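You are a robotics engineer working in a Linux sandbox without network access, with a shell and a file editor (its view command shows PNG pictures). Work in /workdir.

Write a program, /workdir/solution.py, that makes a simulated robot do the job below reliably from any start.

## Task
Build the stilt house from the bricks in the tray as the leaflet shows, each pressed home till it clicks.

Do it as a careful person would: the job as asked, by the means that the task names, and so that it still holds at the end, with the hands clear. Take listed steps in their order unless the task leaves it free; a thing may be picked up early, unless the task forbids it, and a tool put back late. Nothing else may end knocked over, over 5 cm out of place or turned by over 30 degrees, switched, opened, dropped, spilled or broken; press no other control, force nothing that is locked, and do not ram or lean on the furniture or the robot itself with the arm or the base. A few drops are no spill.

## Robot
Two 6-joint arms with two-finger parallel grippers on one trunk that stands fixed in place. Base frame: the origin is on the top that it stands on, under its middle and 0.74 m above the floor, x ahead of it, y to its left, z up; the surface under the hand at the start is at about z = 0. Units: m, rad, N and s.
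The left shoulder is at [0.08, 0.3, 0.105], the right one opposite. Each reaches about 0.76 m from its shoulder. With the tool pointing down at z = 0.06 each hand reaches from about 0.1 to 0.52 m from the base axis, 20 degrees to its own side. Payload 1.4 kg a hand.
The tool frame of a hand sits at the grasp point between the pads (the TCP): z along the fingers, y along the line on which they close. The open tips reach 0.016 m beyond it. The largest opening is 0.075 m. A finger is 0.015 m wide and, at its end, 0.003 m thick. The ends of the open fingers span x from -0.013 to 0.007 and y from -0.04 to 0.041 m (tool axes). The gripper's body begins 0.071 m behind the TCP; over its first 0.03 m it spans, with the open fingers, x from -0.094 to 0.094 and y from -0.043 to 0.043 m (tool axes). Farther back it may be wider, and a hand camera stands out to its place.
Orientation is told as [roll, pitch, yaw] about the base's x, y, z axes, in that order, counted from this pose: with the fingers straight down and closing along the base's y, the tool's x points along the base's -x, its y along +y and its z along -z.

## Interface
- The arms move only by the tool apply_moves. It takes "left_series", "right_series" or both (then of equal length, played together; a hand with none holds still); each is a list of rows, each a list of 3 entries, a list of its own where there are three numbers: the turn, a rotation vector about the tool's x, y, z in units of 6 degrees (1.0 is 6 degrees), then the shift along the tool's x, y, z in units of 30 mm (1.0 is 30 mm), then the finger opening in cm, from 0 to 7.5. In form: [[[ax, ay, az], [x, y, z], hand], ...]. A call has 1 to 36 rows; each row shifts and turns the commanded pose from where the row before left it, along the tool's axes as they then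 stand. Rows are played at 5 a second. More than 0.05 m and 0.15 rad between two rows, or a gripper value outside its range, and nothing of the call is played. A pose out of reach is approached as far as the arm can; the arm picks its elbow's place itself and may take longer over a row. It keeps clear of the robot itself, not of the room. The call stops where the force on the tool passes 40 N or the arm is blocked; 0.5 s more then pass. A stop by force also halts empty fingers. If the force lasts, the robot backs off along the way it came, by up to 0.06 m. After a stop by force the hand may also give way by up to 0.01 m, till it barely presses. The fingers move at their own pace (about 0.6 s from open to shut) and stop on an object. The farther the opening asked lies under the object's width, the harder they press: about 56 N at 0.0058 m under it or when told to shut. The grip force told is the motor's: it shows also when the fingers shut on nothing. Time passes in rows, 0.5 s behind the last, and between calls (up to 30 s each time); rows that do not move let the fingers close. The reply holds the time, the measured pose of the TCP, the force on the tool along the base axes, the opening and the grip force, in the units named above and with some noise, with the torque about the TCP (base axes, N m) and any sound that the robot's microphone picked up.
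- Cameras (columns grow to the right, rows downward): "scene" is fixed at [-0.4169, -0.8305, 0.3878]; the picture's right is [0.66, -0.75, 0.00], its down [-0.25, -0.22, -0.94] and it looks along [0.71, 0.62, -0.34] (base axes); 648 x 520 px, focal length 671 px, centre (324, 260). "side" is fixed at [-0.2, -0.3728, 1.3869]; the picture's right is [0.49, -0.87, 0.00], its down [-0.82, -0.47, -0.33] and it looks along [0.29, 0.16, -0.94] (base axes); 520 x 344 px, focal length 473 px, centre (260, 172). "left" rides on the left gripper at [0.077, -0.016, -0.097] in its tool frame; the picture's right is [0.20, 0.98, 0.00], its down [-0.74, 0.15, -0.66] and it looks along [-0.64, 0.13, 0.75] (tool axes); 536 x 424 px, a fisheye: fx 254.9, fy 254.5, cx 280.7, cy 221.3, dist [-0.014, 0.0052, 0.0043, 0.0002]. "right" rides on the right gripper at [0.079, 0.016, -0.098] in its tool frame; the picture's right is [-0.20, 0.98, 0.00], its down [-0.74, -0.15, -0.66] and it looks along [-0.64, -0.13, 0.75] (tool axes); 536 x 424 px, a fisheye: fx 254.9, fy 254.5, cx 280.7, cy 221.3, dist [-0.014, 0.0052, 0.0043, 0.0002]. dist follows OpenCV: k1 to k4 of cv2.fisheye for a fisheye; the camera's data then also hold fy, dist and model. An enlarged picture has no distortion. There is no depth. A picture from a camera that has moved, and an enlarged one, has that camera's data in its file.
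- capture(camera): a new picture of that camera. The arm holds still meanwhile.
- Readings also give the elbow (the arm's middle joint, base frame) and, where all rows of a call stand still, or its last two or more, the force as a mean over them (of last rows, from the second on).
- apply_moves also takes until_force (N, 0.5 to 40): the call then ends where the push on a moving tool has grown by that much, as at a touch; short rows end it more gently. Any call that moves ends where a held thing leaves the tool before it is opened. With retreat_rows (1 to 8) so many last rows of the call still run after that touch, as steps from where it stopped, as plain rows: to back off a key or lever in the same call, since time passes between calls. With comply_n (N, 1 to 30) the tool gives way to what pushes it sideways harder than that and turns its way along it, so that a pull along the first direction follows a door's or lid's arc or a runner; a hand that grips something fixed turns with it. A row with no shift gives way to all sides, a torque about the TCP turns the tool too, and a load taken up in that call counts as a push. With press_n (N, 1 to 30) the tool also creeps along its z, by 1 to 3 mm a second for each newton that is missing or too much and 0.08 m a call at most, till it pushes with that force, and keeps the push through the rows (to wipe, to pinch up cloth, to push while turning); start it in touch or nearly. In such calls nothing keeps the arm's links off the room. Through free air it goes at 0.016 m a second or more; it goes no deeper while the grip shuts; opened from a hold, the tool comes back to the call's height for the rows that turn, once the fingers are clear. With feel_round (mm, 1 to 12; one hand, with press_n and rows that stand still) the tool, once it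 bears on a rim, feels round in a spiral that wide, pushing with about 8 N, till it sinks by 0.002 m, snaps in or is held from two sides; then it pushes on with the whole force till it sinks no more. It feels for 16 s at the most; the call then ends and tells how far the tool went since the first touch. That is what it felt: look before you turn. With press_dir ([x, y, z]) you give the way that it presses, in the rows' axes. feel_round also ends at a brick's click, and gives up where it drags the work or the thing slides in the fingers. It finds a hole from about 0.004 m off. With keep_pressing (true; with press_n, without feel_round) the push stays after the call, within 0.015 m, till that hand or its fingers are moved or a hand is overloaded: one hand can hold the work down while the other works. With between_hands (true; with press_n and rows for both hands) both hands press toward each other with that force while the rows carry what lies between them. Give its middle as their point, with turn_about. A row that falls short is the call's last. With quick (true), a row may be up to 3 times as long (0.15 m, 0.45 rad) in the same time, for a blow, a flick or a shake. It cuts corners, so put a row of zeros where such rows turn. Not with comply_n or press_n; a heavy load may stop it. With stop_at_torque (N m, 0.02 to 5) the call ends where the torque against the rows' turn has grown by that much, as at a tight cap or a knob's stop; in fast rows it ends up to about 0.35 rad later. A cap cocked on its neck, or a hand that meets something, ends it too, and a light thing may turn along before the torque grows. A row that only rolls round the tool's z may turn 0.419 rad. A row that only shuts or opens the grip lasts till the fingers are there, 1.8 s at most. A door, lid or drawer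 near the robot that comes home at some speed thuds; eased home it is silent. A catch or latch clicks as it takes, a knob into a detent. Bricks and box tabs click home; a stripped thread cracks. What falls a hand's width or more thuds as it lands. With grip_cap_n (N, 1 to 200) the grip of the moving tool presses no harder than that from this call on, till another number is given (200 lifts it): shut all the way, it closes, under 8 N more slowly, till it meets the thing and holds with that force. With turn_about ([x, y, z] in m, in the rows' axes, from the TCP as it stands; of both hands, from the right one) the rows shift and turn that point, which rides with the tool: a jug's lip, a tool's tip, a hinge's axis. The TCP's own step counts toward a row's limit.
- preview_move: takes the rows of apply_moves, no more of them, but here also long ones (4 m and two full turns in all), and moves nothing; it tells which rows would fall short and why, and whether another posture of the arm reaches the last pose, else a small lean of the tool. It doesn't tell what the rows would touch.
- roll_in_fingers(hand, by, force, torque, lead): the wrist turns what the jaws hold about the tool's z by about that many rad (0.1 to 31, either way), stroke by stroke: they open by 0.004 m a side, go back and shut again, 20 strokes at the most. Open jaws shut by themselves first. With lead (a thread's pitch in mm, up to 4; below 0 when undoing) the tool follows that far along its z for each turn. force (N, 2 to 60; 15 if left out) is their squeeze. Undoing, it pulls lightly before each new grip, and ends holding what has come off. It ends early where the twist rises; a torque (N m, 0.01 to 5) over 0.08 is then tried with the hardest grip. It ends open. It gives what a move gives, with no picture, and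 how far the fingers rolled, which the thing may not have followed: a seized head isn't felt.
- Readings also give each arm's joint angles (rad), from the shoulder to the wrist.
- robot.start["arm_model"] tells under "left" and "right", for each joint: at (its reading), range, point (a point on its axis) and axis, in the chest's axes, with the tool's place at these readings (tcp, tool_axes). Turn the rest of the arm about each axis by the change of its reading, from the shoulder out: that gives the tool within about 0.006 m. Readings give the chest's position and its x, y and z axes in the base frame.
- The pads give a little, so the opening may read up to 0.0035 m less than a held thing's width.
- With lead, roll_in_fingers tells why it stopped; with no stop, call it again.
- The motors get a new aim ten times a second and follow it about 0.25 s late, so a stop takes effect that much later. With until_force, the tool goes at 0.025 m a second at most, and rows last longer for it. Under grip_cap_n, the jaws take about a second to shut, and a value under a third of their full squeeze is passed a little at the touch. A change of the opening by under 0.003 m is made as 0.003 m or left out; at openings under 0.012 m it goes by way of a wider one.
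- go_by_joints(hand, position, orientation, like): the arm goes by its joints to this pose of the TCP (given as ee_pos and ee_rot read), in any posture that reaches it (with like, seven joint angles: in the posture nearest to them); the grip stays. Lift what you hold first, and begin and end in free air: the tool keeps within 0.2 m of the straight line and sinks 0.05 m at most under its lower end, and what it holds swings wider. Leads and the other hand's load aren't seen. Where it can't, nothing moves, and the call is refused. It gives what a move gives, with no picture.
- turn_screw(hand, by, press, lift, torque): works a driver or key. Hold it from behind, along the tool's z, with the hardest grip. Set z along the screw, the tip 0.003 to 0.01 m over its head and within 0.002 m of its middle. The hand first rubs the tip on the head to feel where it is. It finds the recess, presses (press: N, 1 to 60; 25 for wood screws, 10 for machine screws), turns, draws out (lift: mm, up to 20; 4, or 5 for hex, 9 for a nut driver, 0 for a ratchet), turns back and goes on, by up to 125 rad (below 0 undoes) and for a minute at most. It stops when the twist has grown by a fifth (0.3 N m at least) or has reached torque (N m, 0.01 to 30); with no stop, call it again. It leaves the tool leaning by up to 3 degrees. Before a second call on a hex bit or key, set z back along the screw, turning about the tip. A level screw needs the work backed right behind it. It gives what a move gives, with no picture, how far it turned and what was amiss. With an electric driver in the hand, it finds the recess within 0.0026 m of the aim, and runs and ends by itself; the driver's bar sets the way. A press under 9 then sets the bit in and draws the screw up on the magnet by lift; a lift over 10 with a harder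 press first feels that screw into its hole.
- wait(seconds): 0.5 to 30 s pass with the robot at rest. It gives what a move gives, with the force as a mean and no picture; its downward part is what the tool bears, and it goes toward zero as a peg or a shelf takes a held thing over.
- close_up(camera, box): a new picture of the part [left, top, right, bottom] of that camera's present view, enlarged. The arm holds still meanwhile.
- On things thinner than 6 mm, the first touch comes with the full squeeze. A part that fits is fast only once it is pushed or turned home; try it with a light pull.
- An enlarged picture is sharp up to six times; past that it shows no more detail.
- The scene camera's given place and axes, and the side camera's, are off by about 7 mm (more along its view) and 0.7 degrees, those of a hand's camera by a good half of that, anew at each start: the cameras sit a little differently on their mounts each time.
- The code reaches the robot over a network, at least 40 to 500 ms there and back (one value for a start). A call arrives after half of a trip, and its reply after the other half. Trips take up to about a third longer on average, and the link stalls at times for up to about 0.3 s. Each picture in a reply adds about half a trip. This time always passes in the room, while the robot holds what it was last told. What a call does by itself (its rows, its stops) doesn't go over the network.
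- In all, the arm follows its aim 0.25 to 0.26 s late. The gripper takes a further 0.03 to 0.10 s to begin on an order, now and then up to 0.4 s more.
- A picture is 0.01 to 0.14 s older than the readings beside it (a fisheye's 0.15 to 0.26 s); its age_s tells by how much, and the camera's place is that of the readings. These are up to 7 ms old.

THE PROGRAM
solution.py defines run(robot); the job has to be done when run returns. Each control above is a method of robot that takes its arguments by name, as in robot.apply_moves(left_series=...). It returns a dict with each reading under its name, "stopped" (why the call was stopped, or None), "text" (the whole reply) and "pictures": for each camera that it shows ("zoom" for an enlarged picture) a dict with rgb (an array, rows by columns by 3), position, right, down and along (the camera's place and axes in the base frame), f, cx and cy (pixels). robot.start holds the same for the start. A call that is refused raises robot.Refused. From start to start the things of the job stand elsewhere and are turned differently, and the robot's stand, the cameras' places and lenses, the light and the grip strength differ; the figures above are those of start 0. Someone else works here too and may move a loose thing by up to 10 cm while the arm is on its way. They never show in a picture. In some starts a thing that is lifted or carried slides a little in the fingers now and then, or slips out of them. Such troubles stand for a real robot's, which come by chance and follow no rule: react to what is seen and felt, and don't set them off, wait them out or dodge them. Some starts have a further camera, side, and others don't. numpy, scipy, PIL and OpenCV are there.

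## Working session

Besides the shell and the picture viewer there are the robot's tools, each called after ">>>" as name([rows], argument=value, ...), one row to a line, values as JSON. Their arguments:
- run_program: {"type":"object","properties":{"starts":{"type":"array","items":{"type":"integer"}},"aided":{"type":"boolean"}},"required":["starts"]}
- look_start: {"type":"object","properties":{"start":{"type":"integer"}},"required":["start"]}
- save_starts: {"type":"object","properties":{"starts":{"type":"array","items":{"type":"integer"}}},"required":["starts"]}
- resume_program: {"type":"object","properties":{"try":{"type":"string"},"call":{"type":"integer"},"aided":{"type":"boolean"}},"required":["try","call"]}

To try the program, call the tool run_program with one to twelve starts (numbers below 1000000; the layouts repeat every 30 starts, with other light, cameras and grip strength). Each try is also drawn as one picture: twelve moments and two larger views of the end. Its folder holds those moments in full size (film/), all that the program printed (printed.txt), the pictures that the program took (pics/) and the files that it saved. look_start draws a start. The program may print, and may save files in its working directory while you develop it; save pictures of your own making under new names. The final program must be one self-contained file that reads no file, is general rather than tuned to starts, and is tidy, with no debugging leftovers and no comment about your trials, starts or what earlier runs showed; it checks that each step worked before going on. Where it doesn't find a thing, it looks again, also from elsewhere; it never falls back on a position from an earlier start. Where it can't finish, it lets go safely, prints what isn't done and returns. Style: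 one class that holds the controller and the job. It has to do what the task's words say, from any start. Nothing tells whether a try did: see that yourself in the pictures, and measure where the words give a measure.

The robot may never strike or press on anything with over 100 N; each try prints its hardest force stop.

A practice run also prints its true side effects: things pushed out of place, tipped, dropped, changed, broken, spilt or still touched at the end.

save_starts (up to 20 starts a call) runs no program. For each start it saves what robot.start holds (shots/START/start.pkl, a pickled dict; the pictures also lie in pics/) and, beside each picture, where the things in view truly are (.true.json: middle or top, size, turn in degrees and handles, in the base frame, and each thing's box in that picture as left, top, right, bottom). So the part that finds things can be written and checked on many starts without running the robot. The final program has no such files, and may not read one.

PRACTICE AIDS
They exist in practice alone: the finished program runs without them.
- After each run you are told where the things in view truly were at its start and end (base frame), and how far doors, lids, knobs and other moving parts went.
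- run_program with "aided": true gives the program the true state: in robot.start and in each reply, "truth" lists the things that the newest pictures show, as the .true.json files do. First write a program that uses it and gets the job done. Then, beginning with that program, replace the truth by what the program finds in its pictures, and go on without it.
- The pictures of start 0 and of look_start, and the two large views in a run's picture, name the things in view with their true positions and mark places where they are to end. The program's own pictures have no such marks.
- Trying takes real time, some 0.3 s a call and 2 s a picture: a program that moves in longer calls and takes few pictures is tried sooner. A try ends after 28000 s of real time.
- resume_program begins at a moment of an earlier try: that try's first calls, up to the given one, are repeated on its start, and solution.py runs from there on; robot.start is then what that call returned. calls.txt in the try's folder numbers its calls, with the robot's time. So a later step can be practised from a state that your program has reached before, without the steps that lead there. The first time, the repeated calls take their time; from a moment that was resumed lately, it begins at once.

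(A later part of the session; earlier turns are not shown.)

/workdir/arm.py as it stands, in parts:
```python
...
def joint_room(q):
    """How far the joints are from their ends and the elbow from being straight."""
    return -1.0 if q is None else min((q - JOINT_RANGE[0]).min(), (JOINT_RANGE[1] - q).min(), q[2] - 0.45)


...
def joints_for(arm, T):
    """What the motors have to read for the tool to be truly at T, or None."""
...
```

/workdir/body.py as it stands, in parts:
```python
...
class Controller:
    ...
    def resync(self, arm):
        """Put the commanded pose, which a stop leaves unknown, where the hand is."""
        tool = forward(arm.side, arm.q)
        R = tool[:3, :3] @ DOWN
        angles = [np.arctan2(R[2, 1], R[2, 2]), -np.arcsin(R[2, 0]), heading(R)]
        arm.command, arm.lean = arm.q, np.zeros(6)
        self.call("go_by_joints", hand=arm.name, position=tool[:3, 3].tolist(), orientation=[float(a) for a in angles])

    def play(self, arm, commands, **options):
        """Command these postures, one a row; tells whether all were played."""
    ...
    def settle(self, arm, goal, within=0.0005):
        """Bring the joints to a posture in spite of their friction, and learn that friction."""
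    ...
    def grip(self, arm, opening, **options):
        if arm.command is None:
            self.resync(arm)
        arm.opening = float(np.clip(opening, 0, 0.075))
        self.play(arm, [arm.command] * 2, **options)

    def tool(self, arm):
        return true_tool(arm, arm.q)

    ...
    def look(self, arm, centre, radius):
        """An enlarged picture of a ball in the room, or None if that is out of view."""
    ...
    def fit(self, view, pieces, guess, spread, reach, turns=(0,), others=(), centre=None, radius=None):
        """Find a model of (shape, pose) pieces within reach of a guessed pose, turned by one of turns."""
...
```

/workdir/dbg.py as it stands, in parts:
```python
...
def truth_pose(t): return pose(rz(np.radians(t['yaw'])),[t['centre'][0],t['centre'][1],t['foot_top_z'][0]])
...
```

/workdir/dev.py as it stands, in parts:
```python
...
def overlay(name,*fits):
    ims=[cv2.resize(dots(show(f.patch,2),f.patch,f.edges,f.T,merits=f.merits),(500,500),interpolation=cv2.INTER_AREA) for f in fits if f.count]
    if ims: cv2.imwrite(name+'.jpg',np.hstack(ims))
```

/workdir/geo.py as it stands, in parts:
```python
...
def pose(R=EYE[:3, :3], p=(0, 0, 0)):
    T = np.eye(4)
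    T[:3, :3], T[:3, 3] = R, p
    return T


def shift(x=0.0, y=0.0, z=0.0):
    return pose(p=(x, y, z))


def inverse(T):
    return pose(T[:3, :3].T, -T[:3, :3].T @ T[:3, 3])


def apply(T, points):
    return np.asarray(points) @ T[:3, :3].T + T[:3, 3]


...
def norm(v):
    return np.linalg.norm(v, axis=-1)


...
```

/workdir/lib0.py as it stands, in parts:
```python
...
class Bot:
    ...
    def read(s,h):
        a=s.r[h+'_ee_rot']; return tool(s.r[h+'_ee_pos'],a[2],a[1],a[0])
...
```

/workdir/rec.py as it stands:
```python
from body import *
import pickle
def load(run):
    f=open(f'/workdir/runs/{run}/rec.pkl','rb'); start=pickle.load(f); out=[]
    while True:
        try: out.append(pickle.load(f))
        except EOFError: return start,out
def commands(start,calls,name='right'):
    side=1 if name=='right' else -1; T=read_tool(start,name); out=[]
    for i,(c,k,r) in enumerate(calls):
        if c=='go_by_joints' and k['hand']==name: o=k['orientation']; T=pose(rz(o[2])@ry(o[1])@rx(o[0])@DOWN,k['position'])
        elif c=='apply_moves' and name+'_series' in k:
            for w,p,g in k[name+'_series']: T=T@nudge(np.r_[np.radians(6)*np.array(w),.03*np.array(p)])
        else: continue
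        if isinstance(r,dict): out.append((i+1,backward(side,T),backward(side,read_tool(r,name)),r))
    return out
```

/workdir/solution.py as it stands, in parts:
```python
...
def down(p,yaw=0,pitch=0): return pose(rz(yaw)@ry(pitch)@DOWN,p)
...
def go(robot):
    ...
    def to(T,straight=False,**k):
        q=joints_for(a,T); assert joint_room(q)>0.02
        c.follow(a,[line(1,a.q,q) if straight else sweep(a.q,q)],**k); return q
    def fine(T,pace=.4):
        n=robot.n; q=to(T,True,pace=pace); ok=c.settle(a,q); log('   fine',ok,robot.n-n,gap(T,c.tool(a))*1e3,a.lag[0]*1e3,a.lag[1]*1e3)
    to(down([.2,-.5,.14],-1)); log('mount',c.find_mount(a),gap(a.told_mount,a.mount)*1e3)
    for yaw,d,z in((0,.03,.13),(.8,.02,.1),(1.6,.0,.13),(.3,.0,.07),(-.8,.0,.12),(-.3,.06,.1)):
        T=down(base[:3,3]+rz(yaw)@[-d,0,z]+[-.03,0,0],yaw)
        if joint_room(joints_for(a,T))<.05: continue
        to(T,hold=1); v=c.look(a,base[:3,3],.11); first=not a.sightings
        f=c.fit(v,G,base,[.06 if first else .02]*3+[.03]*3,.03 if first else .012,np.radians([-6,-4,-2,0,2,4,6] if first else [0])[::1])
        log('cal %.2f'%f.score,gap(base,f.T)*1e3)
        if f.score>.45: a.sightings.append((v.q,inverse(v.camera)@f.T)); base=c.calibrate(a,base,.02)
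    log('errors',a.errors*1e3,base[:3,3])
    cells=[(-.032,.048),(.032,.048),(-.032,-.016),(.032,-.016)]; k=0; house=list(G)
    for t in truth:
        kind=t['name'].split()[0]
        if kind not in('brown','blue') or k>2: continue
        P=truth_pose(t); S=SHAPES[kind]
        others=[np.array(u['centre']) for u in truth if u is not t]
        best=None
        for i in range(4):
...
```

View /workdir/v/a.png

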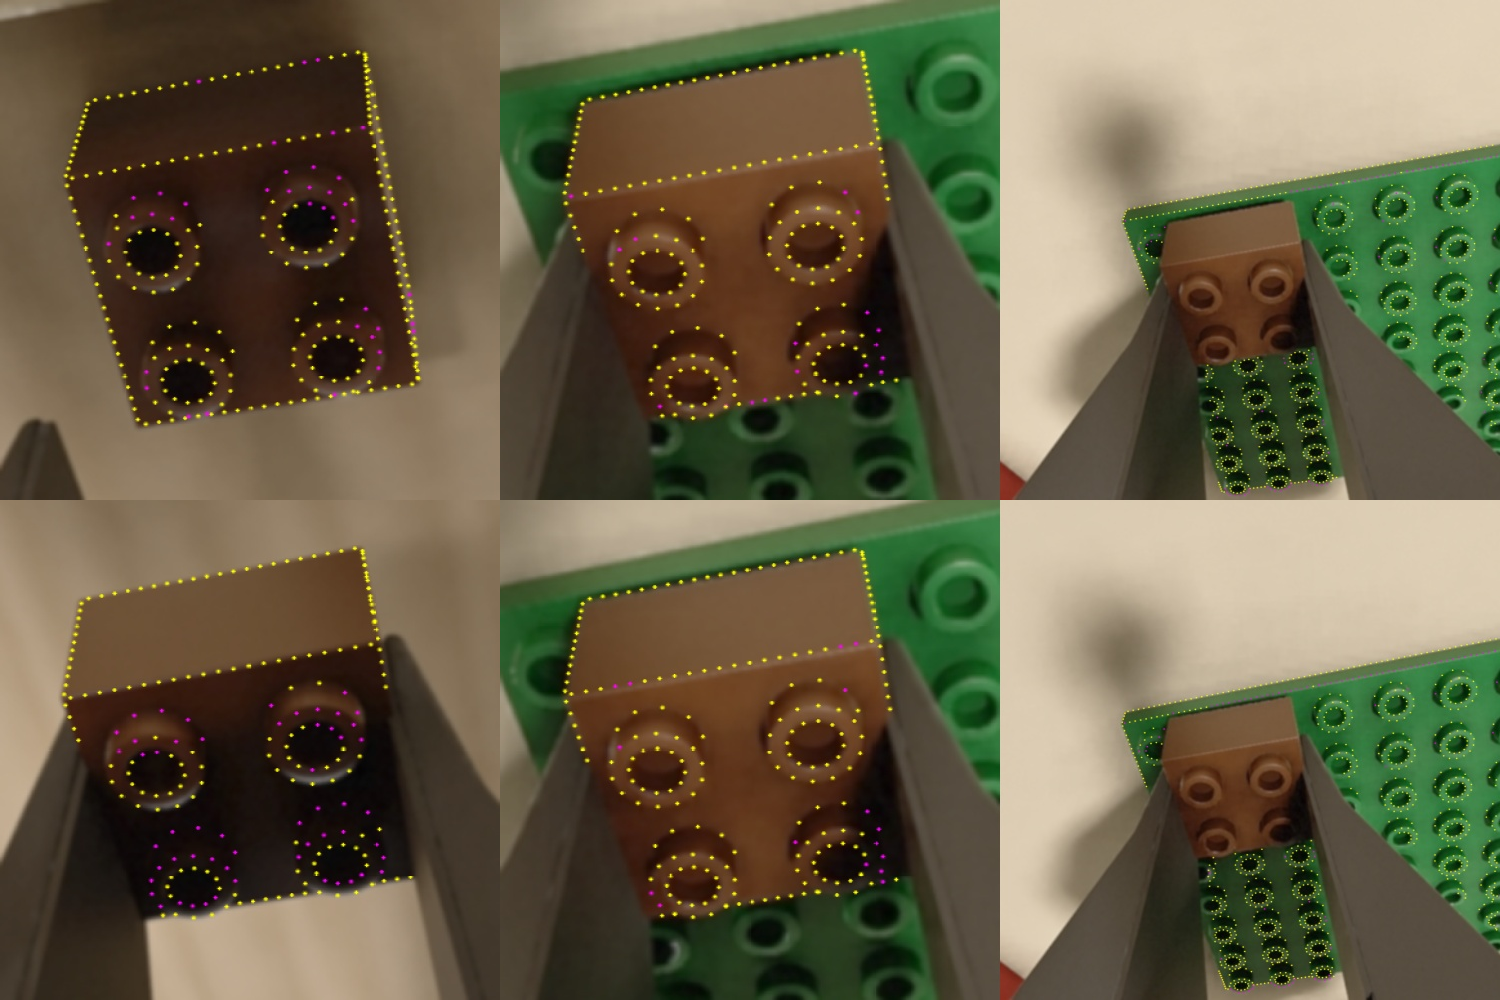

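```bash
cd /workdir && python3 - <<'EOF'
s=open('solution.py').read()
head=s.split("    cells=[")[0]
head=head.replace("""        n=robot.n; q=to(T,True,pace=pace); ok=c.settle(a,q); log('   fine',ok,robot.n-n,gap(T,c.tool(a))*1e3,a.lag[0]*1e3,a.lag[1]*1e3)""",
"""        q0=a.q; q=to(T,True,pace=pace,hold=1); log('   fine',robot.n,gap(T,c.tool(a))*1e3,'dq',(q-q0)*1e3,'err',(a.q-q)*1e3)""")
head=head.replace("""        to(T,hold=1); v=c.look(a,base[:3,3],.11); first=not a.sightings
""","""        to(T,hold=1); v=c.look(a,base[:3,3],.11); first=not a.sightings
        tb=[truth_pose(t) for t in robot.last['truth'] if 'green' in t['name']]
        if tb and norm(tb[0][:3,3]-b0[:3,3])>.005:
            log('MOVED'); base=b0=tb[0]; a.sightings=[]; first=True; v=c.look(a,base[:3,3],.11)
""").replace("    def to(","    b0=base\n    def to(")
body='''    k=0; house=list(G); rng=np.random.default_rng(int(abs(base[0,3])*1e5))
    spots={'brown':[(-.048,.048,0),(0,.048,0),(.048,.048,0)],'blue':[],'beige':[(0,-.04,0)],'red':[],'white':[(0,.008,0)],'black':[],'grey':[],'yellow':[]}
    if robot.start['truth'][0]['yaw']>100: spots={'brown':[(-.048,.048,0),(0,.048,0)],'grey':[(.048,.048,0)],'red':[(-.04,-.032,0)],'black':[(.032,-.032,1)]}
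    for t in truth:
        kind=t['name'].split()[0]
        if not spots.get(kind): continue
        P=truth_pose(t); S=SHAPES[kind]
        others=[np.array(u['centre']) for u in truth if u is not t]
        best=None
        for i in range(4):
            if i%2 and kind not in('brown','blue'): continue
            g=down([-.006*S.slope,0,max(.0015,S.height-.011-.002*S.slope)+TIP],i*np.pi/2); q=joints_for(a,P@g); room=min(joint_room(q),joint_room(joints_for(a,shift(z=.1)@P@g)))
            if room<.05: continue
            sp=spots[kind][0]
            Ls=[pose(rz((sp[2]+j*4/S.turns)*np.pi/2),(*sp[:2],PLATE)) for j in range(S.turns)]
            if S.slope: Ls.append(Ls[0]@pose(rz(np.pi)))
            L=max(Ls,key=lambda L:(lambda q:-9 if joint_room(q)<.1 else -abs(q[5]-.3))(joints_for(a,base@L@g)))
            if joint_room(joints_for(a,base@L@g))<.1: continue
            free=min(norm((apply(P@g,p)-o)[:2]) for o in others for p in([0,.03,0],[0,-.03,0],[-.03,.03,0],[-.03,-.03,0]))
            s=min(free,.05)*30-abs(q[5])*.2
            if best is None or s>best[0]: best=(s,g,L)
        if best is None or t['centre'][0]>.39 or t['centre'][1]>-.1: continue
        spots[kind].pop(0); _,g,L=best; wide=2*S.half[1]; c.grip(a,wide+.014)
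        to(shift(z=.1)@P@g); to(shift(z=.04)@P@g,True,hold=1)
        f=c.fit(c.look(a,apply(P,[0,0,.01]),.075),[(S,EYE)],P,[.004,.004,.05,.01,.01,.003],.018,np.radians([-3,0,3])); overlay(f'pick{k}',f)
        log(kind,'pick %.2f'%f.score,gap(P,f.T)*1e3); P=f.T
        if f.score<.33: to(shift(z=.1)@P@g,True); continue
        fine(shift(z=.015)@P@g); fine(P@g,.2); H=inverse(c.tool(a))@P
        c.grip(a,0); log('  width',a.width,c.reply['right_grasp_force'])
        to(shift(z=.1)@P@g,True,hold=1)
        def inhand(H,v,spread):
            T=v.tool@H; f=c.fit(v,[(S,EYE)],T,spread,.005); return f,inverse(v.tool)@f.T
        v=c.look(a,apply(c.tool(a)@H,[0,0,.01]),.06); f,H2=inhand(H,v,[.02,.02,.03,.002,.002,.001]); overlay(f'hand{k}',f)
        log('  inhand %.2f'%f.score,gap(H,H2)*1e3,'H',H2[:3,3]*1e3); H=H0=H2
        to(shift(z=.08)@base@L@inverse(H)); to(shift(z=.025)@base@L@inverse(H),True,hold=1)
        def measure(tag,wide=False):
            nonlocal base,H
            v=c.look(a,apply(base@L,[0,0,.01]),.08)
            fh,H=inhand(H0,v,[.02,.02,.02,.001,.001,.001])
            fb=c.fit(v,house,base,[.01,.01,.02,.003,.003,.002],.006,others=[(S,fh.T)],centre=apply(base@L,[0,0,0]),radius=.075); base=fb.T
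            overlay(f'{tag}{k}_{robot.n}',fh,fb); rel=gap(base@L,fh.T)
            log('  ',tag,robot.n,'%.2f %.2f'%(fh.score,fb.score),'rel',rel*1e3,'H',gap(H0,H)*1e3,'base',base[:3,3]*1e3); return rel
        measure('hover')
        off=rng.choice([0,0,.001,.002]); an=rng.uniform(0,6.3); D=L@shift(off*np.cos(an),off*np.sin(an),0)
        fine(base@D@shift(z=.015)@inverse(H),.2); measure('near')
        fine(base@D@shift(z=.006)@inverse(H),.1); measure('touch')
        for opt in(dict(press_n=8),dict(press_n=15),dict(press_n=30),dict(press_n=30,feel_round=4),dict(press_n=30,feel_round=4)):
            if a.command is None: c.resync(a)
            d=(inverse(c.tool(a))@base)[:3,2]; t0=c.tool(a); c0=robot.clock
            if 'feel_round' not in opt: opt['keep_pressing']=True
            c.play(a,[a.command]*12,press_dir=(-d).tolist(),**opt)
            r=c.reply; log('  PRESS',opt,'%.1fs'%(robot.clock-c0),'moved',gap(t0,c.tool(a))*1e3,{x:r[x] for x in r if not x.startswith(('left','chest','text','truth','pict','right_ee','right_j','right_el','right jo','clock','right_ft','right_gr','right_st'))})
            clicked='click' in r['text'].lower()
            measure('pressed'); a.command=a.q if opt.get('keep_pressing') and opt['press_n']<30 else None
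            if clicked: break
        a.command=None; c.resync(a); c.play(a,[a.command]); measure('relaxed')
        c.grip(a,wide+.008); to(shift(z=.04)@c.tool(a),True,pace=.5,hold=1); house.append((S,L))
        v=c.look(a,apply(base@L,[0,0,.01]),.075); fb=c.fit(v,house,base,[.01,.01,.02,.003,.003,.002],.005,centre=apply(base@L,[0,0,0]),radius=.07); base=fb.T
        f=c.fit(v,[(S,EYE)],base@L,[.03,.03,.03,.003,.003,.003],.005); log('  after %.2f'%f.score,gap(base@L,f.T)*1e3); overlay(f'after{k}',f,fb)
        to(shift(z=.06)@c.tool(a),True); k+=1
'''
open('solution.py','w').write(head+body)
EOF
```

```text
(no output)
```

>>> run_program(starts=[0,9], aided=true)

```text
start 0: the program ran to its end; ended at 319 s after 181 calls; force stops 0; side effects: none; picture: runs/010_start0/film.png
truly, at the start (base frame, m): green base plate middle [0.324, -0.205, 0.009], turned 77.0 degrees; brown two-by-two brick middle [0.226, -0.62, 0.012], turned 90.0 degrees; brown two-by-two brick middle [0.189, -0.429, 0.016], turned -92.0 degrees; brown two-by-two brick middle [0.252, -0.016, 0.016], turned 84.0 degrees; brown two-by-two brick middle [0.252, -0.554, 0.016], turned -5.0 degrees; beige three-by-six building plate middle [0.317, -0.492, 0.009], turned 92.0 degrees; beige three-by-six building plate middle [0.353, 0.087, 0.009], turned 78.0 degrees; white one-by-four window frame middle [0.203, 0.049, 0.025], turned 159.0 degrees; white one-by-four window frame middle [0.205, -0.365, 0.025], turned -104.0 degrees; yellow one-by-four window frame middle [0.259, 0.198, 0.021], turned -50.0 degrees; yellow one-by-four window frame middle [0.387, -0.014, 0.025], turned 72.0 degrees; red three-by-four sloped brick middle [0.318, -0.387, 0.016], turned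 -177.0 degrees; red three-by-four sloped brick middle [0.318, -0.038, 0.016], turned 3.0 degrees; black two-by-four building plate middle [0.081, -0.537, 0.005], turned -162.0 degrees; grey two-by-two sloped brick middle [0.377, -0.525, 0.016], turned 14.0 degrees; blue two-by-two brick middle [0.233, 0.12, 0.016], turned 104.0 degrees
truly, at the end (base frame, m): green base plate middle [0.323, -0.204, 0.009], turned 77.0 degrees; brown two-by-two brick middle [0.265, -0.24, 0.022], turned 167.0 degrees; brown two-by-two brick middle [0.276, -0.194, 0.022], turned -13.0 degrees; brown two-by-two brick middle [0.252, -0.016, 0.016], turned 84.0 degrees; brown two-by-two brick middle [0.287, -0.147, 0.022], turned -13.0 degrees; beige three-by-six building plate middle [0.362, -0.213, 0.018], turned -103.0 degrees; beige three-by-six building plate middle [0.353, 0.087, 0.009], turned 78.0 degrees; white one-by-four window frame middle [0.203, 0.049, 0.025], turned 159.0 degrees; white one-by-four window frame middle [0.318, -0.202, 0.035], turned -103.0 degrees; yellow one-by-four window frame middle [0.259, 0.198, 0.021], turned -50.0 degrees; yellow one-by-four window frame middle [0.387, -0.014, 0.025], turned 72.0 degrees; red three-by-four sloped brick middle [0.319, -0.387, 0.016], turned -177.0 degrees; red three-by-four sloped brick middle [0.318, -0.038, 0.016], turned 3.0 degrees; black two-by-four building plate middle [0.081, -0.537, 0.005], turned -162.0 degrees; grey two-by-two sloped brick middle [0.377, -0.525, 0.016], turned 14.0 degrees; blue two-by-two brick middle [0.233, 0.12, 0.016], turned 103.0 degrees

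start 9: the program ran to its end; ended at 236 s after 143 calls; force stops 0; side effects: house is still touched; picture: runs/010_start9/film.png
truly, at the start (base frame, m): green base plate middle [0.328, -0.254, 0.009], turned 113.0 degrees; brown two-by-two brick middle [0.253, -0.508, 0.016], turned 99.0 degrees; brown two-by-two brick middle [0.186, -0.494, 0.016], turned -93.0 degrees; brown two-by-two brick middle [0.39, 0.042, 0.016], turned 81.0 degrees; brown two-by-two brick middle [0.388, -0.509, 0.016], turned 165.0 degrees; beige three-by-six building plate middle [0.313, -0.559, 0.009], turned 91.0 degrees; beige three-by-six building plate middle [0.329, 0.003, 0.009], turned -91.0 degrees; white one-by-four window frame middle [0.19, -0.069, 0.025], turned -89.0 degrees; white one-by-four window frame middle [0.365, -0.617, 0.025], turned -83.0 degrees; yellow one-by-four window frame middle [0.247, -0.014, 0.025], turned -116.0 degrees; yellow one-by-four window frame middle [0.19, 0.023, 0.025], turned 86.0 degrees; red three-by-four sloped brick middle [0.317, -0.455, 0.016], turned -179.0 degrees; red three-by-four sloped brick middle [0.251, -0.103, 0.016], turned -63.0 degrees; black two-by-four building plate middle [0.114, -0.633, 0.005], turned 80.0 degrees; grey two-by-two sloped brick middle [0.187, -0.433, 0.016], turned 90.0 degrees; blue two-by-two brick middle [0.394, -0.085, 0.016], turned -76.0 degrees
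truly, at the end (base frame, m): green base plate middle [0.169, -0.422, 0.107], turned 2.0 degrees; brown two-by-two brick middle [0.119, -0.377, 0.125], turned 2.0 degrees; brown two-by-two brick middle [0.167, -0.375, 0.125], turned -88.0 degrees; brown two-by-two brick middle [0.39, 0.042, 0.016], turned 81.0 degrees; brown two-by-two brick middle [0.388, -0.509, 0.016], turned 165.0 degrees; beige three-by-six building plate middle [0.313, -0.559, 0.009], turned 91.0 degrees; beige three-by-six building plate middle [0.329, 0.003, 0.009], turned -91.0 degrees; white one-by-four window frame middle [0.19, -0.069, 0.025], turned -89.0 degrees; white one-by-four window frame middle [0.365, -0.617, 0.025], turned -83.0 degrees; yellow one-by-four window frame middle [0.247, -0.014, 0.025], turned -116.0 degrees; yellow one-by-four window frame middle [0.19, 0.023, 0.025], turned 86.0 degrees; red three-by-four sloped brick middle [0.13, -0.456, 0.119], turned 2.0 degrees; red three-by-four sloped brick middle [0.251, -0.103, 0.016], turned -63.0 degrees; black two-by-four building plate middle [0.202, -0.453, 0.11], turned 92.0 degrees; grey two-by-two sloped brick middle [0.188, -0.433, 0.016], turned 90.0 degrees; blue two-by-two brick middle [0.394, -0.085, 0.016], turned -76.0 degrees
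```

```bash
cd /workdir && cut -c1-330 runs/010_start0/log.txt | grep -v '^cal' | head -64
```

```text
mount 0.7507010775722005 [ 5.45  4.48  1.55 -2.17 -3.47  2.16]
errors [ -0.06 -10.46  -1.83  39.82   2.35  69.41   0.78   2.14  24.99  20.81  -3.35  -3.    -0.28  -0.09   0.19   0.16] [ 0.31 -0.21  0.  ]
brown pick 0.52 [  0.26   1.1  -32.01  -0.07  10.46   2.53]
   fine 25 [ 1.67  4.11  2.42  0.44 -0.8   0.23] dq [-25.16   0.79  97.61 -96.65   0.13   3.5 ] err [-1.7   1.45 -0.54  3.66 -0.21  0.72]
   fine 26 [ 0.28 -1.69 -2.67  0.53  0.73 -1.65] dq [  1.7   12.59  40.35 -57.42   0.21  -0.72] err [ 2.93 -3.52 -1.68  3.71  0.98  0.26]
  width 0.0306 56.2
  inhand 0.46 [ 8.22  4.59  4.37 -1.19  0.09  0.4 ] H [-1.67 -0.82 25.46]
   hover 32 0.54 0.56 rel [-7.8   8.31 -0.32  3.7  -0.18 25.78] H [-0.23 12.88 -1.82  0.56 -0.22  0.73] base [ 315.18 -206.36    3.19]
   fine 33 [-0.05  4.46  4.68  0.73 -0.23  0.1 ] dq [ -4.76  36.5   13.01 -38.94   3.48  -4.28] err [-1.63  0.82  0.52  2.79 -2.02  3.  ]
   near 34 0.58 0.57 rel [-2.85 -0.65 -4.25  0.59  0.12 14.62] H [-0.69 14.24 -2.83  0.62 -0.23  0.81] base [ 314.73 -206.41    3.15]
   fine 35 [-1.06  2.17 -0.42  1.13  0.32 -0.45] dq [  2.97  14.14  23.45 -37.4    3.43  -1.6 ] err [ 1.97 -2.45  0.81  3.14 -1.97  1.53]
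   touch 36 0.57 0.57 rel [-3.04 -3.37 -3.17  1.11  0.33  6.15] H [-1.56 13.13 -2.81  0.69 -0.27  0.85] base [ 314.57 -205.17    3.25]
  PRESS {'press_n': 8, 'keep_pressing': True} 3.2s moved [-2.08 -0.82 -0.02 -0.62  0.25  3.68] {'stopped': None, 'right_mean force': [0.8, 0.14, 8.45], 'right_torque': [-0.03, 0.06, -0.02], 'right_width': 0.0306}
   pressed 38 0.58 0.57 rel [-2.36  0.91 -2.01  0.13  0.01  2.91] H [-0.55 15.44 -2.91  0.54 -0.24  0.79] base [ 314.43 -205.61    2.76]
  PRESS {'press_n': 15, 'keep_pressing': True} 3.3s moved [-1.16 -2.87 -0.06 -0.22  0.12  3.41] {'stopped': None, 'right_mean force': [0.45, -0.19, 14.32], 'right_torque': [0.02, -0.06, -0.02], 'right_width': 0.0306, 'heard': 'click'}
   pressed 40 0.57 0.57 rel [-2.28 11.88 -3.13 -0.27  0.07 -0.03] H [ 0.61 23.95 -4.82  0.16 -0.16  0.65] base [ 314.55 -205.39    2.34]
   relaxed 43 0.57 0.57 rel [-3.   13.33 -1.49 -0.35  0.09 -0.14] H [ 0.5  25.34 -3.27  0.09 -0.15  0.57] base [ 314.44 -205.04    3.53]
  after 0.61 [-4.57 14.94 -3.71 -0.08 -0.11  0.42]
brown pick 0.59 [  0.31  -0.85 -26.86   1.86 -11.02  -0.1 ]
   fine 52 [ 2.74  0.75 -1.4  -0.   -0.23  0.44] dq [ -51.48    2.01   98.53 -103.68   -2.11  -24.09] err [ 0.71  2.46  0.03 -0.18  1.75 -0.68]
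   fine 53 [ 0.85  3.68  4.67 -0.29 -0.51  0.34] dq [ -0.71  20.82  45.07 -68.03  -1.75   0.68] err [-4.81  3.47 -0.63  0.73 -1.54 -0.14]
  width 0.0309 56.4
  inhand 0.51 [-8.36 -1.45 -1.77  0.12 -1.34  0.36] H [ 0.09 -0.81 23.5 ]
   hover 59 0.51 0.57 rel [-5.25 -6.11 -4.68 -0.42 -0.58 25.58] H [ -4.86 -14.03  -1.1   -0.69   0.12   0.91] base [ 312.94 -203.97    3.68]
   fine 60 [ 8.99  0.8   2.33  0.67 -0.93  0.33] dq [ -6.48  19.61  25.98 -43.98  -8.22 -11.64] err [2.57 1.43 0.01 4.58 6.89 4.8 ]
   near 61 0.53 0.56 rel [-9.02 -3.41 -0.18  0.14 -0.72 14.35] H [ -3.94 -14.05  -1.97  -0.76   0.14   0.98] base [ 312.64 -204.74    3.81]
   fine 62 [ 7.72 -4.79 -2.14 -0.09 -0.41 -0.18] dq [ -7.25  11.48  24.16 -38.77  -9.88  -7.11] err [ 4.38 -0.5  -1.19  2.15  9.09  2.24]
   touch 63 0.52 0.55 rel [-7.03 -6.9   2.91  0.71 -0.66  5.91] H [ -4.17 -14.8   -1.41  -0.78   0.15   1.03] base [ 312.6  -204.72    3.98]
  PRESS {'press_n': 8, 'keep_pressing': True} 3.2s moved [-12.69   5.89   4.18   0.51   0.11   2.39] {'stopped': None, 'right_mean force': [0.42, -0.36, 8.49], 'right_torque': [-0.01, -0.06, -0.05], 'right_width': 0.0306}
   pressed 65 0.55 0.55 rel [ 5.31 -0.59 -2.46  0.33 -0.82  4.2 ] H [ -3.16 -15.96  -2.83  -0.75   0.18   1.05] base [ 312.7  -204.67    3.44]
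  PRESS {'press_n': 15, 'keep_pressing': True} 3.2s moved [-5.77  4.5  -1.82  0.26  0.26  0.49] {'stopped': None, 'right_mean force': [0.98, -0.97, 14.85], 'right_torque': [0.05, -0.12, -0.06], 'right_width': 0.0306}
   pressed 67 0.54 0.56 rel [13.76  3.76 -4.71  0.3  -0.77  4.12] H [ -2.56 -15.93  -2.37  -0.75   0.15   1.05] base [ 312.4  -203.73    2.93]
  PRESS {'press_n': 30, 'keep_pressing': True} 3.3s moved [ 0.33  7.74  0.34  2.02 -1.44  3.85] {'stopped': None, 'right_mean force': [1.08, -1.53, 27.14], 'right_torque': [-0.31, 0.05, -0.04], 'right_width': 0.0306}
   pressed 69 0.54 0.55 rel [21.22  0.67 -5.59  0.3  -0.74  4.11] H [ -2.67 -16.37  -2.3   -0.73   0.16   1.01] base [ 309.7  -204.66   -1.54]
  PRESS {'press_n': 30, 'feel_round': 4} 18.2s moved [11.84 -5.75 -8.26  0.41  0.85  4.34] {'stopped': 'stopped in row 12 (right hand): it sank and bears again, or is held from two sides; the commanded pose is now the measured one', 'right_mean force': [0.52, -1.33, 11.18], 'right_torque': [-0.2, -0.01, 0.03], 'right_width': 0.0
   pressed 72 0.50 0.55 rel [ 14.01 -15.91  -4.3    0.46   0.12  -0.38] H [  0.25 -26.55  -4.21  -0.08   0.14   0.64] base [ 312.18 -204.17    3.99]
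   relaxed 75 0.49 0.55 rel [ 12.88 -14.13  -4.1    0.46   0.09  -0.41] H [ -0.52 -25.3   -3.85  -0.06   0.13   0.6 ] base [ 312.24 -204.54    4.3 ]
  after 0.58 [  0.43 -16.96  -9.68  -0.14  -0.03   0.86]
brown pick 0.60 [ -0.86   0.04 -33.22 -11.24  -0.57   1.29]
   fine 84 [-3.59  1.57 -1.58 -0.42  0.98 -0.42] dq [ -28.25   -2.5   103.77 -102.06   -0.76    8.32] err [ 2.31  1.34 -3.22  5.56 -1.63  0.73]
   fine 85 [ 2.94 -2.89 -0.44  0.67  0.09 -0.87] dq [ -2.31  16.29  42.19 -62.02   1.63  -0.73] err [-0.96 -6.81  5.06 -2.52  0.24 -1.4 ]
  width 0.0309 56.3
  inhand 0.45 [-6.23  6.28  0.13 -0.95 -0.75  0.16] H [ 0.35 -0.77 24.91]
   hover 91 0.53 0.56 rel [-18.93  -4.28  -3.16  -0.24  -1.3   26.24] H [-5.86 -3.96 -0.11 -0.79  0.08  0.94] base [ 311.4  -203.09    3.87]
   fine 92 [ 4.53 -6.25  0.11 -0.8  -0.51  0.7 ] dq [ -6.43   5.82  40.78 -59.88 -16.62 -10.71] err [ 1.15  0.08  1.67 -3.27  7.67  1.28]
   near 93 0.55 0.56 rel [ -8.92 -12.74   0.08   0.77   0.73  14.5 ] H [-10.32  -4.67  -1.66  -0.75  -0.06   0.91] base [ 310.97 -204.14    3.14]
   fine 94 [ 3.4   0.38 -3.87  0.17 -0.39  1.7 ] dq [ -8.76  11.05  26.2  -34.07 -16.49  -8.34] err [ 1.23  3.57  3.08 -4.    2.27 -2.69]
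   touch 95 0.56 0.56 rel [ 0.44 -1.06  4.46 -0.36  0.5   4.16] H [-9.83 -3.86 -2.3  -0.84 -0.05  0.93] base [ 310.56 -205.01    3.01]
  PRESS {'press_n': 8, 'keep_pressing': True} 3.2s moved [-3.76  3.18  2.15  0.01  0.49  1.89] {'stopped': None, 'right_mean force': [0.22, 0.04, 7.8], 'right_torque': [-0.14, 0.06, -0.01], 'right_width': 0.0309}
   pressed 97 0.56 0.55 rel [3.85 1.13 2.8  0.15 0.23 2.16] H [-8.97 -6.01 -0.99 -0.74 -0.01  0.89] base [ 310.59 -204.01    3.28]
  PRESS {'press_n': 15, 'keep_pressing': True} 3.3s moved [-1.06 -0.91 -0.05 -0.2   0.08  3.2 ] {'stopped': None, 'right_mean force': [0.48, 0.28, 14.54], 'right_torque': [-0.45, -0.08, -0.06], 'right_width': 0.0309}
   pressed 99 0.55 0.55 rel [  7.36 -10.17   2.1    0.7    0.21  -0.68] H [ -7.74 -16.03  -1.17  -0.19  -0.03   0.64] base [ 310.65 -203.76    2.89]
  PRESS {'press_n': 30, 'keep_pressing': True} 3.2s moved [ 3.18  4.54  0.23  2.09 -1.55  4.12] {'stopped': None, 'right_mean force': [-0.36, -0.97, 26.61], 'right_torque': [-0.69, -0.14, -0.07], 'right_width': 0.0309}
   pressed 101 0.56 0.54 rel [ 12.83 -17.07   2.03   0.74   0.23  -0.72] H [ -7.22 -18.08  -0.87  -0.17  -0.05   0.62] base [ 308.06 -204.82   -1.74]
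  PRESS {'press_n': 30, 'feel_round': 4} 10.4s moved [-1.18 -4.88 -0.28  0.4   0.26 -0.05] {'stopped': 'stopped in row 12 (right hand): it sank and bears again, or is held from two sides; the commanded pose is now the measured one', 'right_mean force': [0.36, -0.69, 9.99], 'right_torque': [-0.2, 0.0, 0.05], 'right_width': 0.0306
   pressed 104 0.56 0.54 rel [ 15.15 -22.76   1.85   0.78   0.19  -0.79] H [ -7.02 -19.43   0.27  -0.15  -0.02   0.67] base [ 310.37 -202.96    4.  ]
   relaxed 107 0.57 0.54 rel [ 15.44 -23.01   1.63   0.78   0.2   -0.77] H [ -6.89 -19.62   0.23  -0.18  -0.02   0.66] base [ 310.44 -203.28    4.16]
  after 0.62 [ -0.76 -17.72  -6.17   0.15  -0.05   0.3 ]
beige pick 0.59 [  1.18   5.96 -36.28   2.09   9.91   1.14]
   fine 116 [ 3.22  4.38 -0.13  0.74 -0.22  1.89] dq [ -15.99  -15.12  121.98 -109.04    5.43   17.09] err [ 0.62  4.74  2.41 -1.61 -1.    0.52]
   fine 117 [-3.03 -2.09  2.7  -0.34  0.34 -1.37] dq [ -0.62  14.43  35.1  -54.92   1.    -0.52] err [-0.53 -3.7  -1.21  1.1  -0.56  2.15]
  width 0.0466 55.8
  inhand 0.54 [ 0.97  9.83 -4.44 -2.88  0.21  0.5 ] H [-2.5  -0.6  18.38]
   hover 123 0.54 0.54 rel [-12.48   8.17   2.9    1.13  -3.76  25.5 ] H [-0.85 -2.57 -0.79  0.02 -0.01  0.01] base [ 312.76 -202.03    3.79]
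```

```bash
cd /workdir && (tail -n +66 runs/010_start0/log.txt; echo; cat runs/010_start9/log.txt) | grep -v '^cal\|fine\|hover\|near\|relaxed' | sed -e "s/'keep_pressing': True//; s/'right_mean force'/F/; s/'right_torque'/T/; s/'right_width'/w/; s/'stopped': None, //; s/the commanded pose is now the measured one//; s/stopped in row 12 (right hand)://; s/  */ /g" | cut -c1-260; python3 - <<'EOF'
import sys; sys.path.insert(0,'/workdir')
from rec import *
s,c=load('010_start0')
for i,(n,k,r) in enumerate(c):
    if isinstance(r,dict) and ('heard' in r or r.get('stopped')): print(i+1,r.get('heard'),r.get('stopped'),{a:b for a,b in r.items() if 'touch' in a or 'felt' in a or 'went' in a})
print(c[70][2]['text'])
EOF
```

```text
 width 0.0466 55.8
 inhand 0.54 [ 0.97 9.83 -4.44 -2.88 0.21 0.5 ] H [-2.5 -0.6 18.38]
 touch 127 0.55 0.56 rel [ 0.49 1.83 -0.68 -0.81 0.46 6.44] H [ 0.39 -1.93 -0.61 0. 0.02 0.01] base [ 312.15 -201.93 3.74]
 PRESS {'press_n': 8, } 3.3s moved [ 4.4 4.76 -1.15 -0.26 0.12 2.7 ] {F: [0.72, 0.2, 8.23], T: [0.17, 0.11, 0.03], w: 0.0466}
 pressed 129 0.54 0.55 rel [ 4.2 0.27 -0.55 -0.82 0.47 4.23] H [ 0.3 3.08 -0.75 -0.05 0.02 0. ] base [ 312.07 -201.83 3.4 ]
 PRESS {'press_n': 15, } 3.3s moved [ 4.99 0.76 1.97 0.46 -0.2 0.55] {F: [1.09, 0.97, 14.37], T: [0.24, 0.26, 0.03], w: 0.0466}
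 pressed 131 0.56 0.55 rel [11.72 -0.3 -0.64 -0.82 0.51 4.26] H [ 1.82 5.22 -0.7 -0.04 0.01 0. ] base [ 312.33 -202.06 2.54]
 PRESS {'press_n': 30, } 3.3s moved [11.28 14.38 1.37 1.86 2.12 5.8 ] {F: [-1.17, 1.75, 25.36], T: [0.28, 0.46, 0.02], w: 0.0466}
 pressed 133 0.56 0.55 rel [20.49 0.41 0.24 -0.03 0.07 2.78] H [-6.11 17.21 -0.38 -0.11 -0.01 0.19] base [ 310.89 -203.1 -1.03]
 PRESS {'press_n': 30, 'feel_round': 4} 17.4s moved [-3.09 21.16 1.82 0.1 -0.93 0.54] {F: [-1.34, 1.14, 9.25], T: [-0.1, -0.2, 0.09], w: 0.0466, 'the right tool went since the first touch': [0.0003, 0.0001, 0.0001]}
 pressed 136 0.55 0.55 rel [36.53 -2.07 0.31 0.01 0.06 2.75] H [-0.18 37.44 0.25 -0.2 -0.01 0.37] base [ 313.55 -202.92 3.77]
 PRESS {'press_n': 30, 'feel_round': 4} 17.6s moved [-2.83 24.11 0.77 -0.56 -1.01 0.8 ] {F: [-1.97, 1.22, 9.22], T: [-0.21, -0.1, -0.09], w: 0.0466, 'the right tool went since the first touch': [0.0004, 0.0002, 0.0002]}
 pressed 139 0.55 0.53 rel [40.42 -2.85 -0.39 0.04 0.07 2.71] H [ 2.96 66.35 -0.07 -0.3 -0. 0.31] base [ 314.06 -203.02 4.1 ]
 after 0.60 [ 1.33 -0.77 -1.66 0.05 -0.03 0.26]
white pick 0.53 [ 1.61 -0.85 -33.99 2.61 -10.32 0.31]
 width 0.0146 55.8
 inhand 0.39 [-42.35 -1.04 -7.22 -0.41 -0.42 0.26] H [-0.33 0.55 43.18]
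 touch 162 0.49 0.42 rel [-0.81 -4.97 0.17 -1.54 -0.72 4.94] H [-7.62 -4.66 9.06 0.54 -0.45 0.41] base [ 311.18 -203.68 5. ]
 PRESS {'press_n': 8, } 3.4s moved [ 1.9 -1.09 0.1 -0.1 0.1 2.32] {F: [0.12, 0.82, 8.42], T: [0.15, 0.1, -0.01], w: 0.0146}
 pressed 164 0.50 0.43 rel [ 2.27 -2.81 -2.94 -1.76 -0.42 3.12] H [-7.18 -4.26 6.22 0.52 -0.36 0.32] base [ 310.98 -203.63 4.6 ]
 PRESS {'press_n': 15, } 3.3s moved [ 1.78 -2.07 0.21 -0.03 -0.13 0.65] {F: [-0.34, 1.57, 14.94], T: [0.04, 0.19, -0.01], w: 0.0146}
 pressed 166 0.49 0.42 rel [ 4.43 -2.08 -1.08 -1.74 -0.4 3.14] H [-6.16 -4.35 7.11 0.54 -0.35 0.35] base [ 311.13 -203.71 4.26]
 PRESS {'press_n': 30, } 3.3s moved [ 5.45 4.35 -3.53 1.91 2.9 4.78] {F: [-3.35, 2.05, 26.52], T: [-0.01, 0.37, -0.05], w: 0.0146}
 pressed 168 0.49 0.42 rel [25.73 -3.11 2.17 -1.71 -0.42 3.25] H [-3.81 -9.36 6.11 0.7 -0.34 0.43] base [ 308.71 -205.28 -1.11]
 PRESS {'press_n': 30, 'feel_round': 4} 17.4s moved [ -9.74 16.01 -11.93 0.12 -0.88 0.35] {F: [-1.9, 0.53, 9.49], T: [0.18, 0.05, 0.0], w: 0.0146, 'the right tool went since the first touch': [0.0005, 0.0002, 0.0003]}
 pressed 171 0.50 0.43 rel [ 23.31 -21.34 14.12 -1.34 -0.36 3.43] H [ 2.71 -12.21 7.62 0.77 -0.11 0.39] base [ 312.01 -204.43 4.44]
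 PRESS {'press_n': 30, 'feel_round': 4} 17.7s moved [ -4.02 11.8 -12.36 0.11 -0.73 0.33] {F: [-1.91, 0.48, 9.34], T: [0.12, 0.02, -0.02], w: 0.0146, 'the right tool went since the first touch': [0.0007, 0.0004, 0.0002]}
 pressed 174 0.51 0.43 rel [ 19.27 -35.07 28.38 -1.31 0.03 3.71] H [ 5.17 -10.47 7.32 0.71 0.04 0.46] base [ 312.33 -204.58 4.67]
 after 0.42 [45.23 -1.66 5.96 -0.5 0.06 1.9 ]

mount 0.7594211921594806 [ 8.26 -3.23 -3.27 -1.1 -2.22 -1.47]
errors [ 0.08 -10.96 -2.5 44.2 -32.29 57.53 1.09 2.01 24.59 21.24 -4.87 -4.19 1.41 -0.26 0.07 0.05] [ 0.32 -0.25 0. ]
brown pick 0.56 [ 1.52 -0.21 -36.74 6.08 6.73 -0.98]
 width 0.0306 50.4
 inhand 0.45 [ 1.64 -5.1 -2.21 -2.05 1.45 0.57] H [-2.16 -1.17 24.36]
 touch 36 0.58 0.60 rel [ 2.11 1.55 -4.86 -0.08 0. 6.74] H [-4.32 18.23 -1.94 0.38 -0.24 0.55] base [ 318.74 -247.42 4.14]
 PRESS {'press_n': 8, } 3.4s moved [-1.17 0.14 -5.03 -0.44 0.74 5.07] {F: [0.4, -1.35, 8.34], T: [-0.09, 0.12, -0.05], w: 0.0306}
 pressed 38 0.58 0.60 rel [ 0.02 5.3 -2.67 -0.89 0.04 2.21] H [-4.82 21.36 -3.11 0.14 -0.16 0.33] base [ 319.02 -247.02 3.82]
 PRESS {'press_n': 15, } 3.4s moved [-4.03 -3.72 -0.25 0.46 -0.18 3.25] {F: [-0.72, -1.31, 14.36], T: [-0.27, 0.23, -0.09], w: 0.0306, 'heard': 'click'}
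 pressed 40 0.57 0.59 rel [-3.15 8.23 -1.21 -1. 0.05 -0.66] H [-3.83 22.11 -1.99 0.02 -0.17 0.28] base [ 319.09 -247.09 3.01]
 after 0.64 [-9.11 12.29 0.04 -0.69 -0.09 -0.55]
brown pick 0.54 [ 0.83 -0.77 -30.14 -2.85 -8.85 -0.13]
 width 0.0307 50.8
 inhand 0.46 [-5.11 3.56 0.37 0.85 -0.92 0.28] H [-0.48 -1.17 24.46]
 touch 63 0.39 0.50 rel [ 3.42 1.43 1.75 0.47 -0.29 6.22] H [ 6.73 -2.91 -2.04 -0.83 0.43 0.78] base [ 316.26 -248.91 3.97]
 PRESS {'press_n': 8, } 3.4s moved [0.2 1.07 1.99 0.44 0.61 4.17] {F: [0.5, -0.53, 8.21], T: [0.07, 0.09, 0.04], w: 0.0306}
 pressed 65 0.40 0.48 rel [ 1.41 -0.56 -2.81 -0.15 0.2 2.66] H [ 4.95 -7.09 -4.11 -0.84 0.36 0.9 ] base [ 316.28 -248.88 3.27]
 PRESS {'press_n': 15, } 3.4s moved [ 0.88 -1.11 0.01 0.23 -0.41 3.31] {F: [0.17, -0.11, 14.41], T: [0.14, 0.26, 0.0], w: 0.0306, 'heard': 'click'}
 pressed 67 0.36 0.48 rel [ 3.71 -8.87 -4.86 0.5 0.24 -0.55] H [ 8.3 -13.29 -6.18 -0.19 0.42 0.48] base [ 316.4 -249.43 2.76]
 after 0.53 [ 0.75 -8.9 -2.32 -0.73 0.25 1.56]
red pick 0.60 [ 0.23 -0.01 -29.92 10.19 -6.1 -0.67]
 width 0.0626 51.1
 inhand 0.53 [11.52 -0.87 -9.3 0.85 0.88 0.21] H [ 7.06 -1.16 22.91]
 touch 90 0.50 0.56 rel [-2.35 1.55 -5.13 -0.48 -0.68 6.68] H [-1.75 -7.86 3.08 0.4 0.03 0.49] base [ 317.61 -244.49 3.71]
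 PRESS {'press_n': 8, } 3.4s moved [-0.25 0.1 -4. 0.31 -0.74 3.48] {F: [0.8, -0.9, 8.02], T: [0.02, 0.16, -0.06], w: 0.0626}
 pressed 92 0.51 0.56 rel [-1.7 1.86 -2.22 -0.23 0.15 3.37] H [-1.26 -6.6 2.86 0.37 0.04 0.43] base [ 317.61 -244.57 3.33]
 PRESS {'press_n': 15, } 3.5s moved [-2.08 0.2 -2.05 0.02 -0.01 0.9 ] {F: [1.25, -1.75, 14.7], T: [0.05, 0.3, -0.14], w: 0.0626}
 pressed 94 0.51 0.56 rel [-4.06 2.19 -2.3 -0.31 0.09 3.1 ] H [-2.04 -5.08 2.46 0.28 -0.03 0.37] base [ 317.64 -244.64 2.78]
 PRESS {'press_n': 30, } 3.4s moved [-9.76 10.68 0.21 0.36 -1.76 6.5 ] {F: [-1.28, -2.89, 25.87], T: [-0.36, 0.75, -0.1], w: 0.0626}
 pressed 96 0.52 0.55 rel [-19.55 -6.27 -1.8 -0.38 0.08 0.55] H [-0.62 -4.33 2.53 0.2 0.05 0.26] base [ 315.97 -244.33 -0.76]
 PRESS {'press_n': 30, 'feel_round': 4} 17.6s moved [-20.45 13.67 -4.65 1.13 -0.25 -0.24] {F: [0.2, -0.74, 10.83], T: [-0.08, -0.26, -0.03], w: 0.0626, 'the right tool went since the first touch': [-0.0005, 0.0002, 0.001]}
 pressed 99 0.55 0.56 rel [-41.69 -7.55 -3.7 -0.42 0.06 1.04] H [ 0.74 -9.74 4.88 0.23 0.04 0.24] base [ 316.78 -243.51 4.91]
 PRESS {'press_n': 30, 'feel_round': 4} 17.6s moved [ -7.03 -17.74 1.15 1.01 0.67 0.78] {F: [-0.57, -0.92, 9.29], T: [0.04, -0.21, -0.08], w: 0.0626, 'the right tool went since the first touch': [-0.0001, 0.0003, 0.0002]}
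 pressed 102 0.52 0.56 rel [-53.99 2.75 -1.08 -0.39 0.02 1.99] H [-0.01 -8.21 5.42 0.26 0.05 0.28] base [ 317.47 -243.01 3.32]
 after 0.55 [-39.45 -16.73 -4.83 -0.06 0.15 1.74]
black pick 0.42 [ 0.67 2.13 -27.79 0.77 8.55 0.91]
 width 0.0307 51.4
 inhand 0.40 [ 3.72 11.43 2.37 -0.97 1.01 0.89] H [ 0.24 -1.1 19.81]
 touch 125 0.35 0.48 rel [-3.65 6.88 -6.35 -1.23 -0.37 8.64] H [ 3.51 7.3 -2.71 0.2 0.1 0.17] base [ 312.76 -246.05 3.87]
 PRESS {'press_n': 8, } 3.4s moved [ 1.86 0.69 -7. -0.21 -0.24 6.4 ] {F: [1.17, 0.12, 7.36], T: [0.05, 0.04, 0.0], w: 0.0307}
 pressed 127 0.34 0.48 rel [-2.69 1.19 2.72 -0.59 0.05 2.47] H [ 2.13 5.09 -0.63 0.37 0.01 0.34] base [ 313.48 -245.73 3.41]
 PRESS {'press_n': 15, } 3.4s moved [ 0.8 -2.98 -0.01 -0. -0.23 1.13] {F: [2.39, 0.83, 14.85], T: [0.06, 0.13, -0.06], w: 0.0307}
 pressed 129 0.33 0.48 rel [-1.34 5.28 2.75 -0.6 0.07 2.2 ] H [ 2.57 5.37 -1.21 0.36 0.05 0.37] base [ 313.62 -245.76 2.99]
 PRESS {'press_n': 30, } 3.5s moved [-0.03 -0.13 2. 1.79 -0.66 5.98] {F: [0.53, 0.59, 25.43], T: [0.1, 0.18, -0.09], w: 0.0307, 'heard': 'click'}
 pressed 131 0.36 0.47 rel [ 0.09 10.7 1.6 -0.91 0.13 -1.06] H [ 2.85 5.73 -2.51 0.1 0.08 0.22] base [ 311.65 -246.92 0.21]
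 after 0.18 [ 4.67 -5.68 -1.44 -1.49 4.84 1.17]
grey pick 0.27 [-0.01 0.01 -5.32 -8.96 -4.39 1.18]
39 click None {}
71 click stopped in row 12 (right hand): it sank and bears again, or is held from two sides; the commanded pose is now the measured one {'the right tool went since the first touch': [-0.0004, 0.0007, -0.0041]}
103 click, pop stopped in row 12 (right hand): it sank and bears again, or is held from two sides; the commanded pose is now the measured one {'the right tool went since the first touch': [-0.0001, 0.0, 0.0]}
clock: 111.4
left_ee_pos: [0.3972, 0.2946, 0.1146]
left_ee_rot: [-0.012, 0.012, 0.007]
left_ft_force: [0.5, 0.3, 0.9]
left_mean force: [-0.04, -0.05, 0.08]
left_torque: [-0.01, -0.01, 0.02]
left_width: 0.0751
left_grasp_force: 0.1
left_joint angles: [0.009, 0.438, 0.0, 1.332, 1.382, 1.559, 0.016]
left_elbow: [0.1921, 0.299, 0.3441]
right_ee_pos: [0.277, -0.1905, 0.0314]
right_ee_rot: [0.044, -0.012, -0.188]
right_ft_force: [1.4, 1.0, 3.1]
right_mean force: [0.52, -1.33, 11.18]
right_torque: [-0.2, -0.01, 0.03]
right_width: 0.0306
right_grasp_force: 55.8
right_joint angles: [0.353, 0.068, 0.0, 2.135, 0.906, 1.539, 0.541]
right_elbow: [0.095, -0.287, 0.3681]
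right joints allow a turn about the tool's z of: [1.571, -2.793]
the right tool went since the first touch: [-0.0004, 0.0007, -0.0041]
chest position: [-0.0, -0.0001, 0.1049]
chest axes: [[1.0, 0.0, 0.0001], [0.0, 1.0, 0.0], [-0.0001, 0.0, 1.0]]
heard: click
stopped in row 12 (right hand): it sank and bears again, or is held from two sides; the commanded pose is now the measured one
```

```bash
cd /workdir/runs/010_start0; python3 -c "
import cv2,numpy as np
a=[cv2.imread(f) for f in ('pressed4_166.jpg','after4.jpg')]
b=cv2.imread('../010_start9/pressed3_131.jpg'); c=cv2.imread('pressed2_101.jpg')
cv2.imwrite('/workdir/v/a.png',np.hstack([np.vstack(a),np.vstack([b,c])]))"
```

```text
(no output)
```

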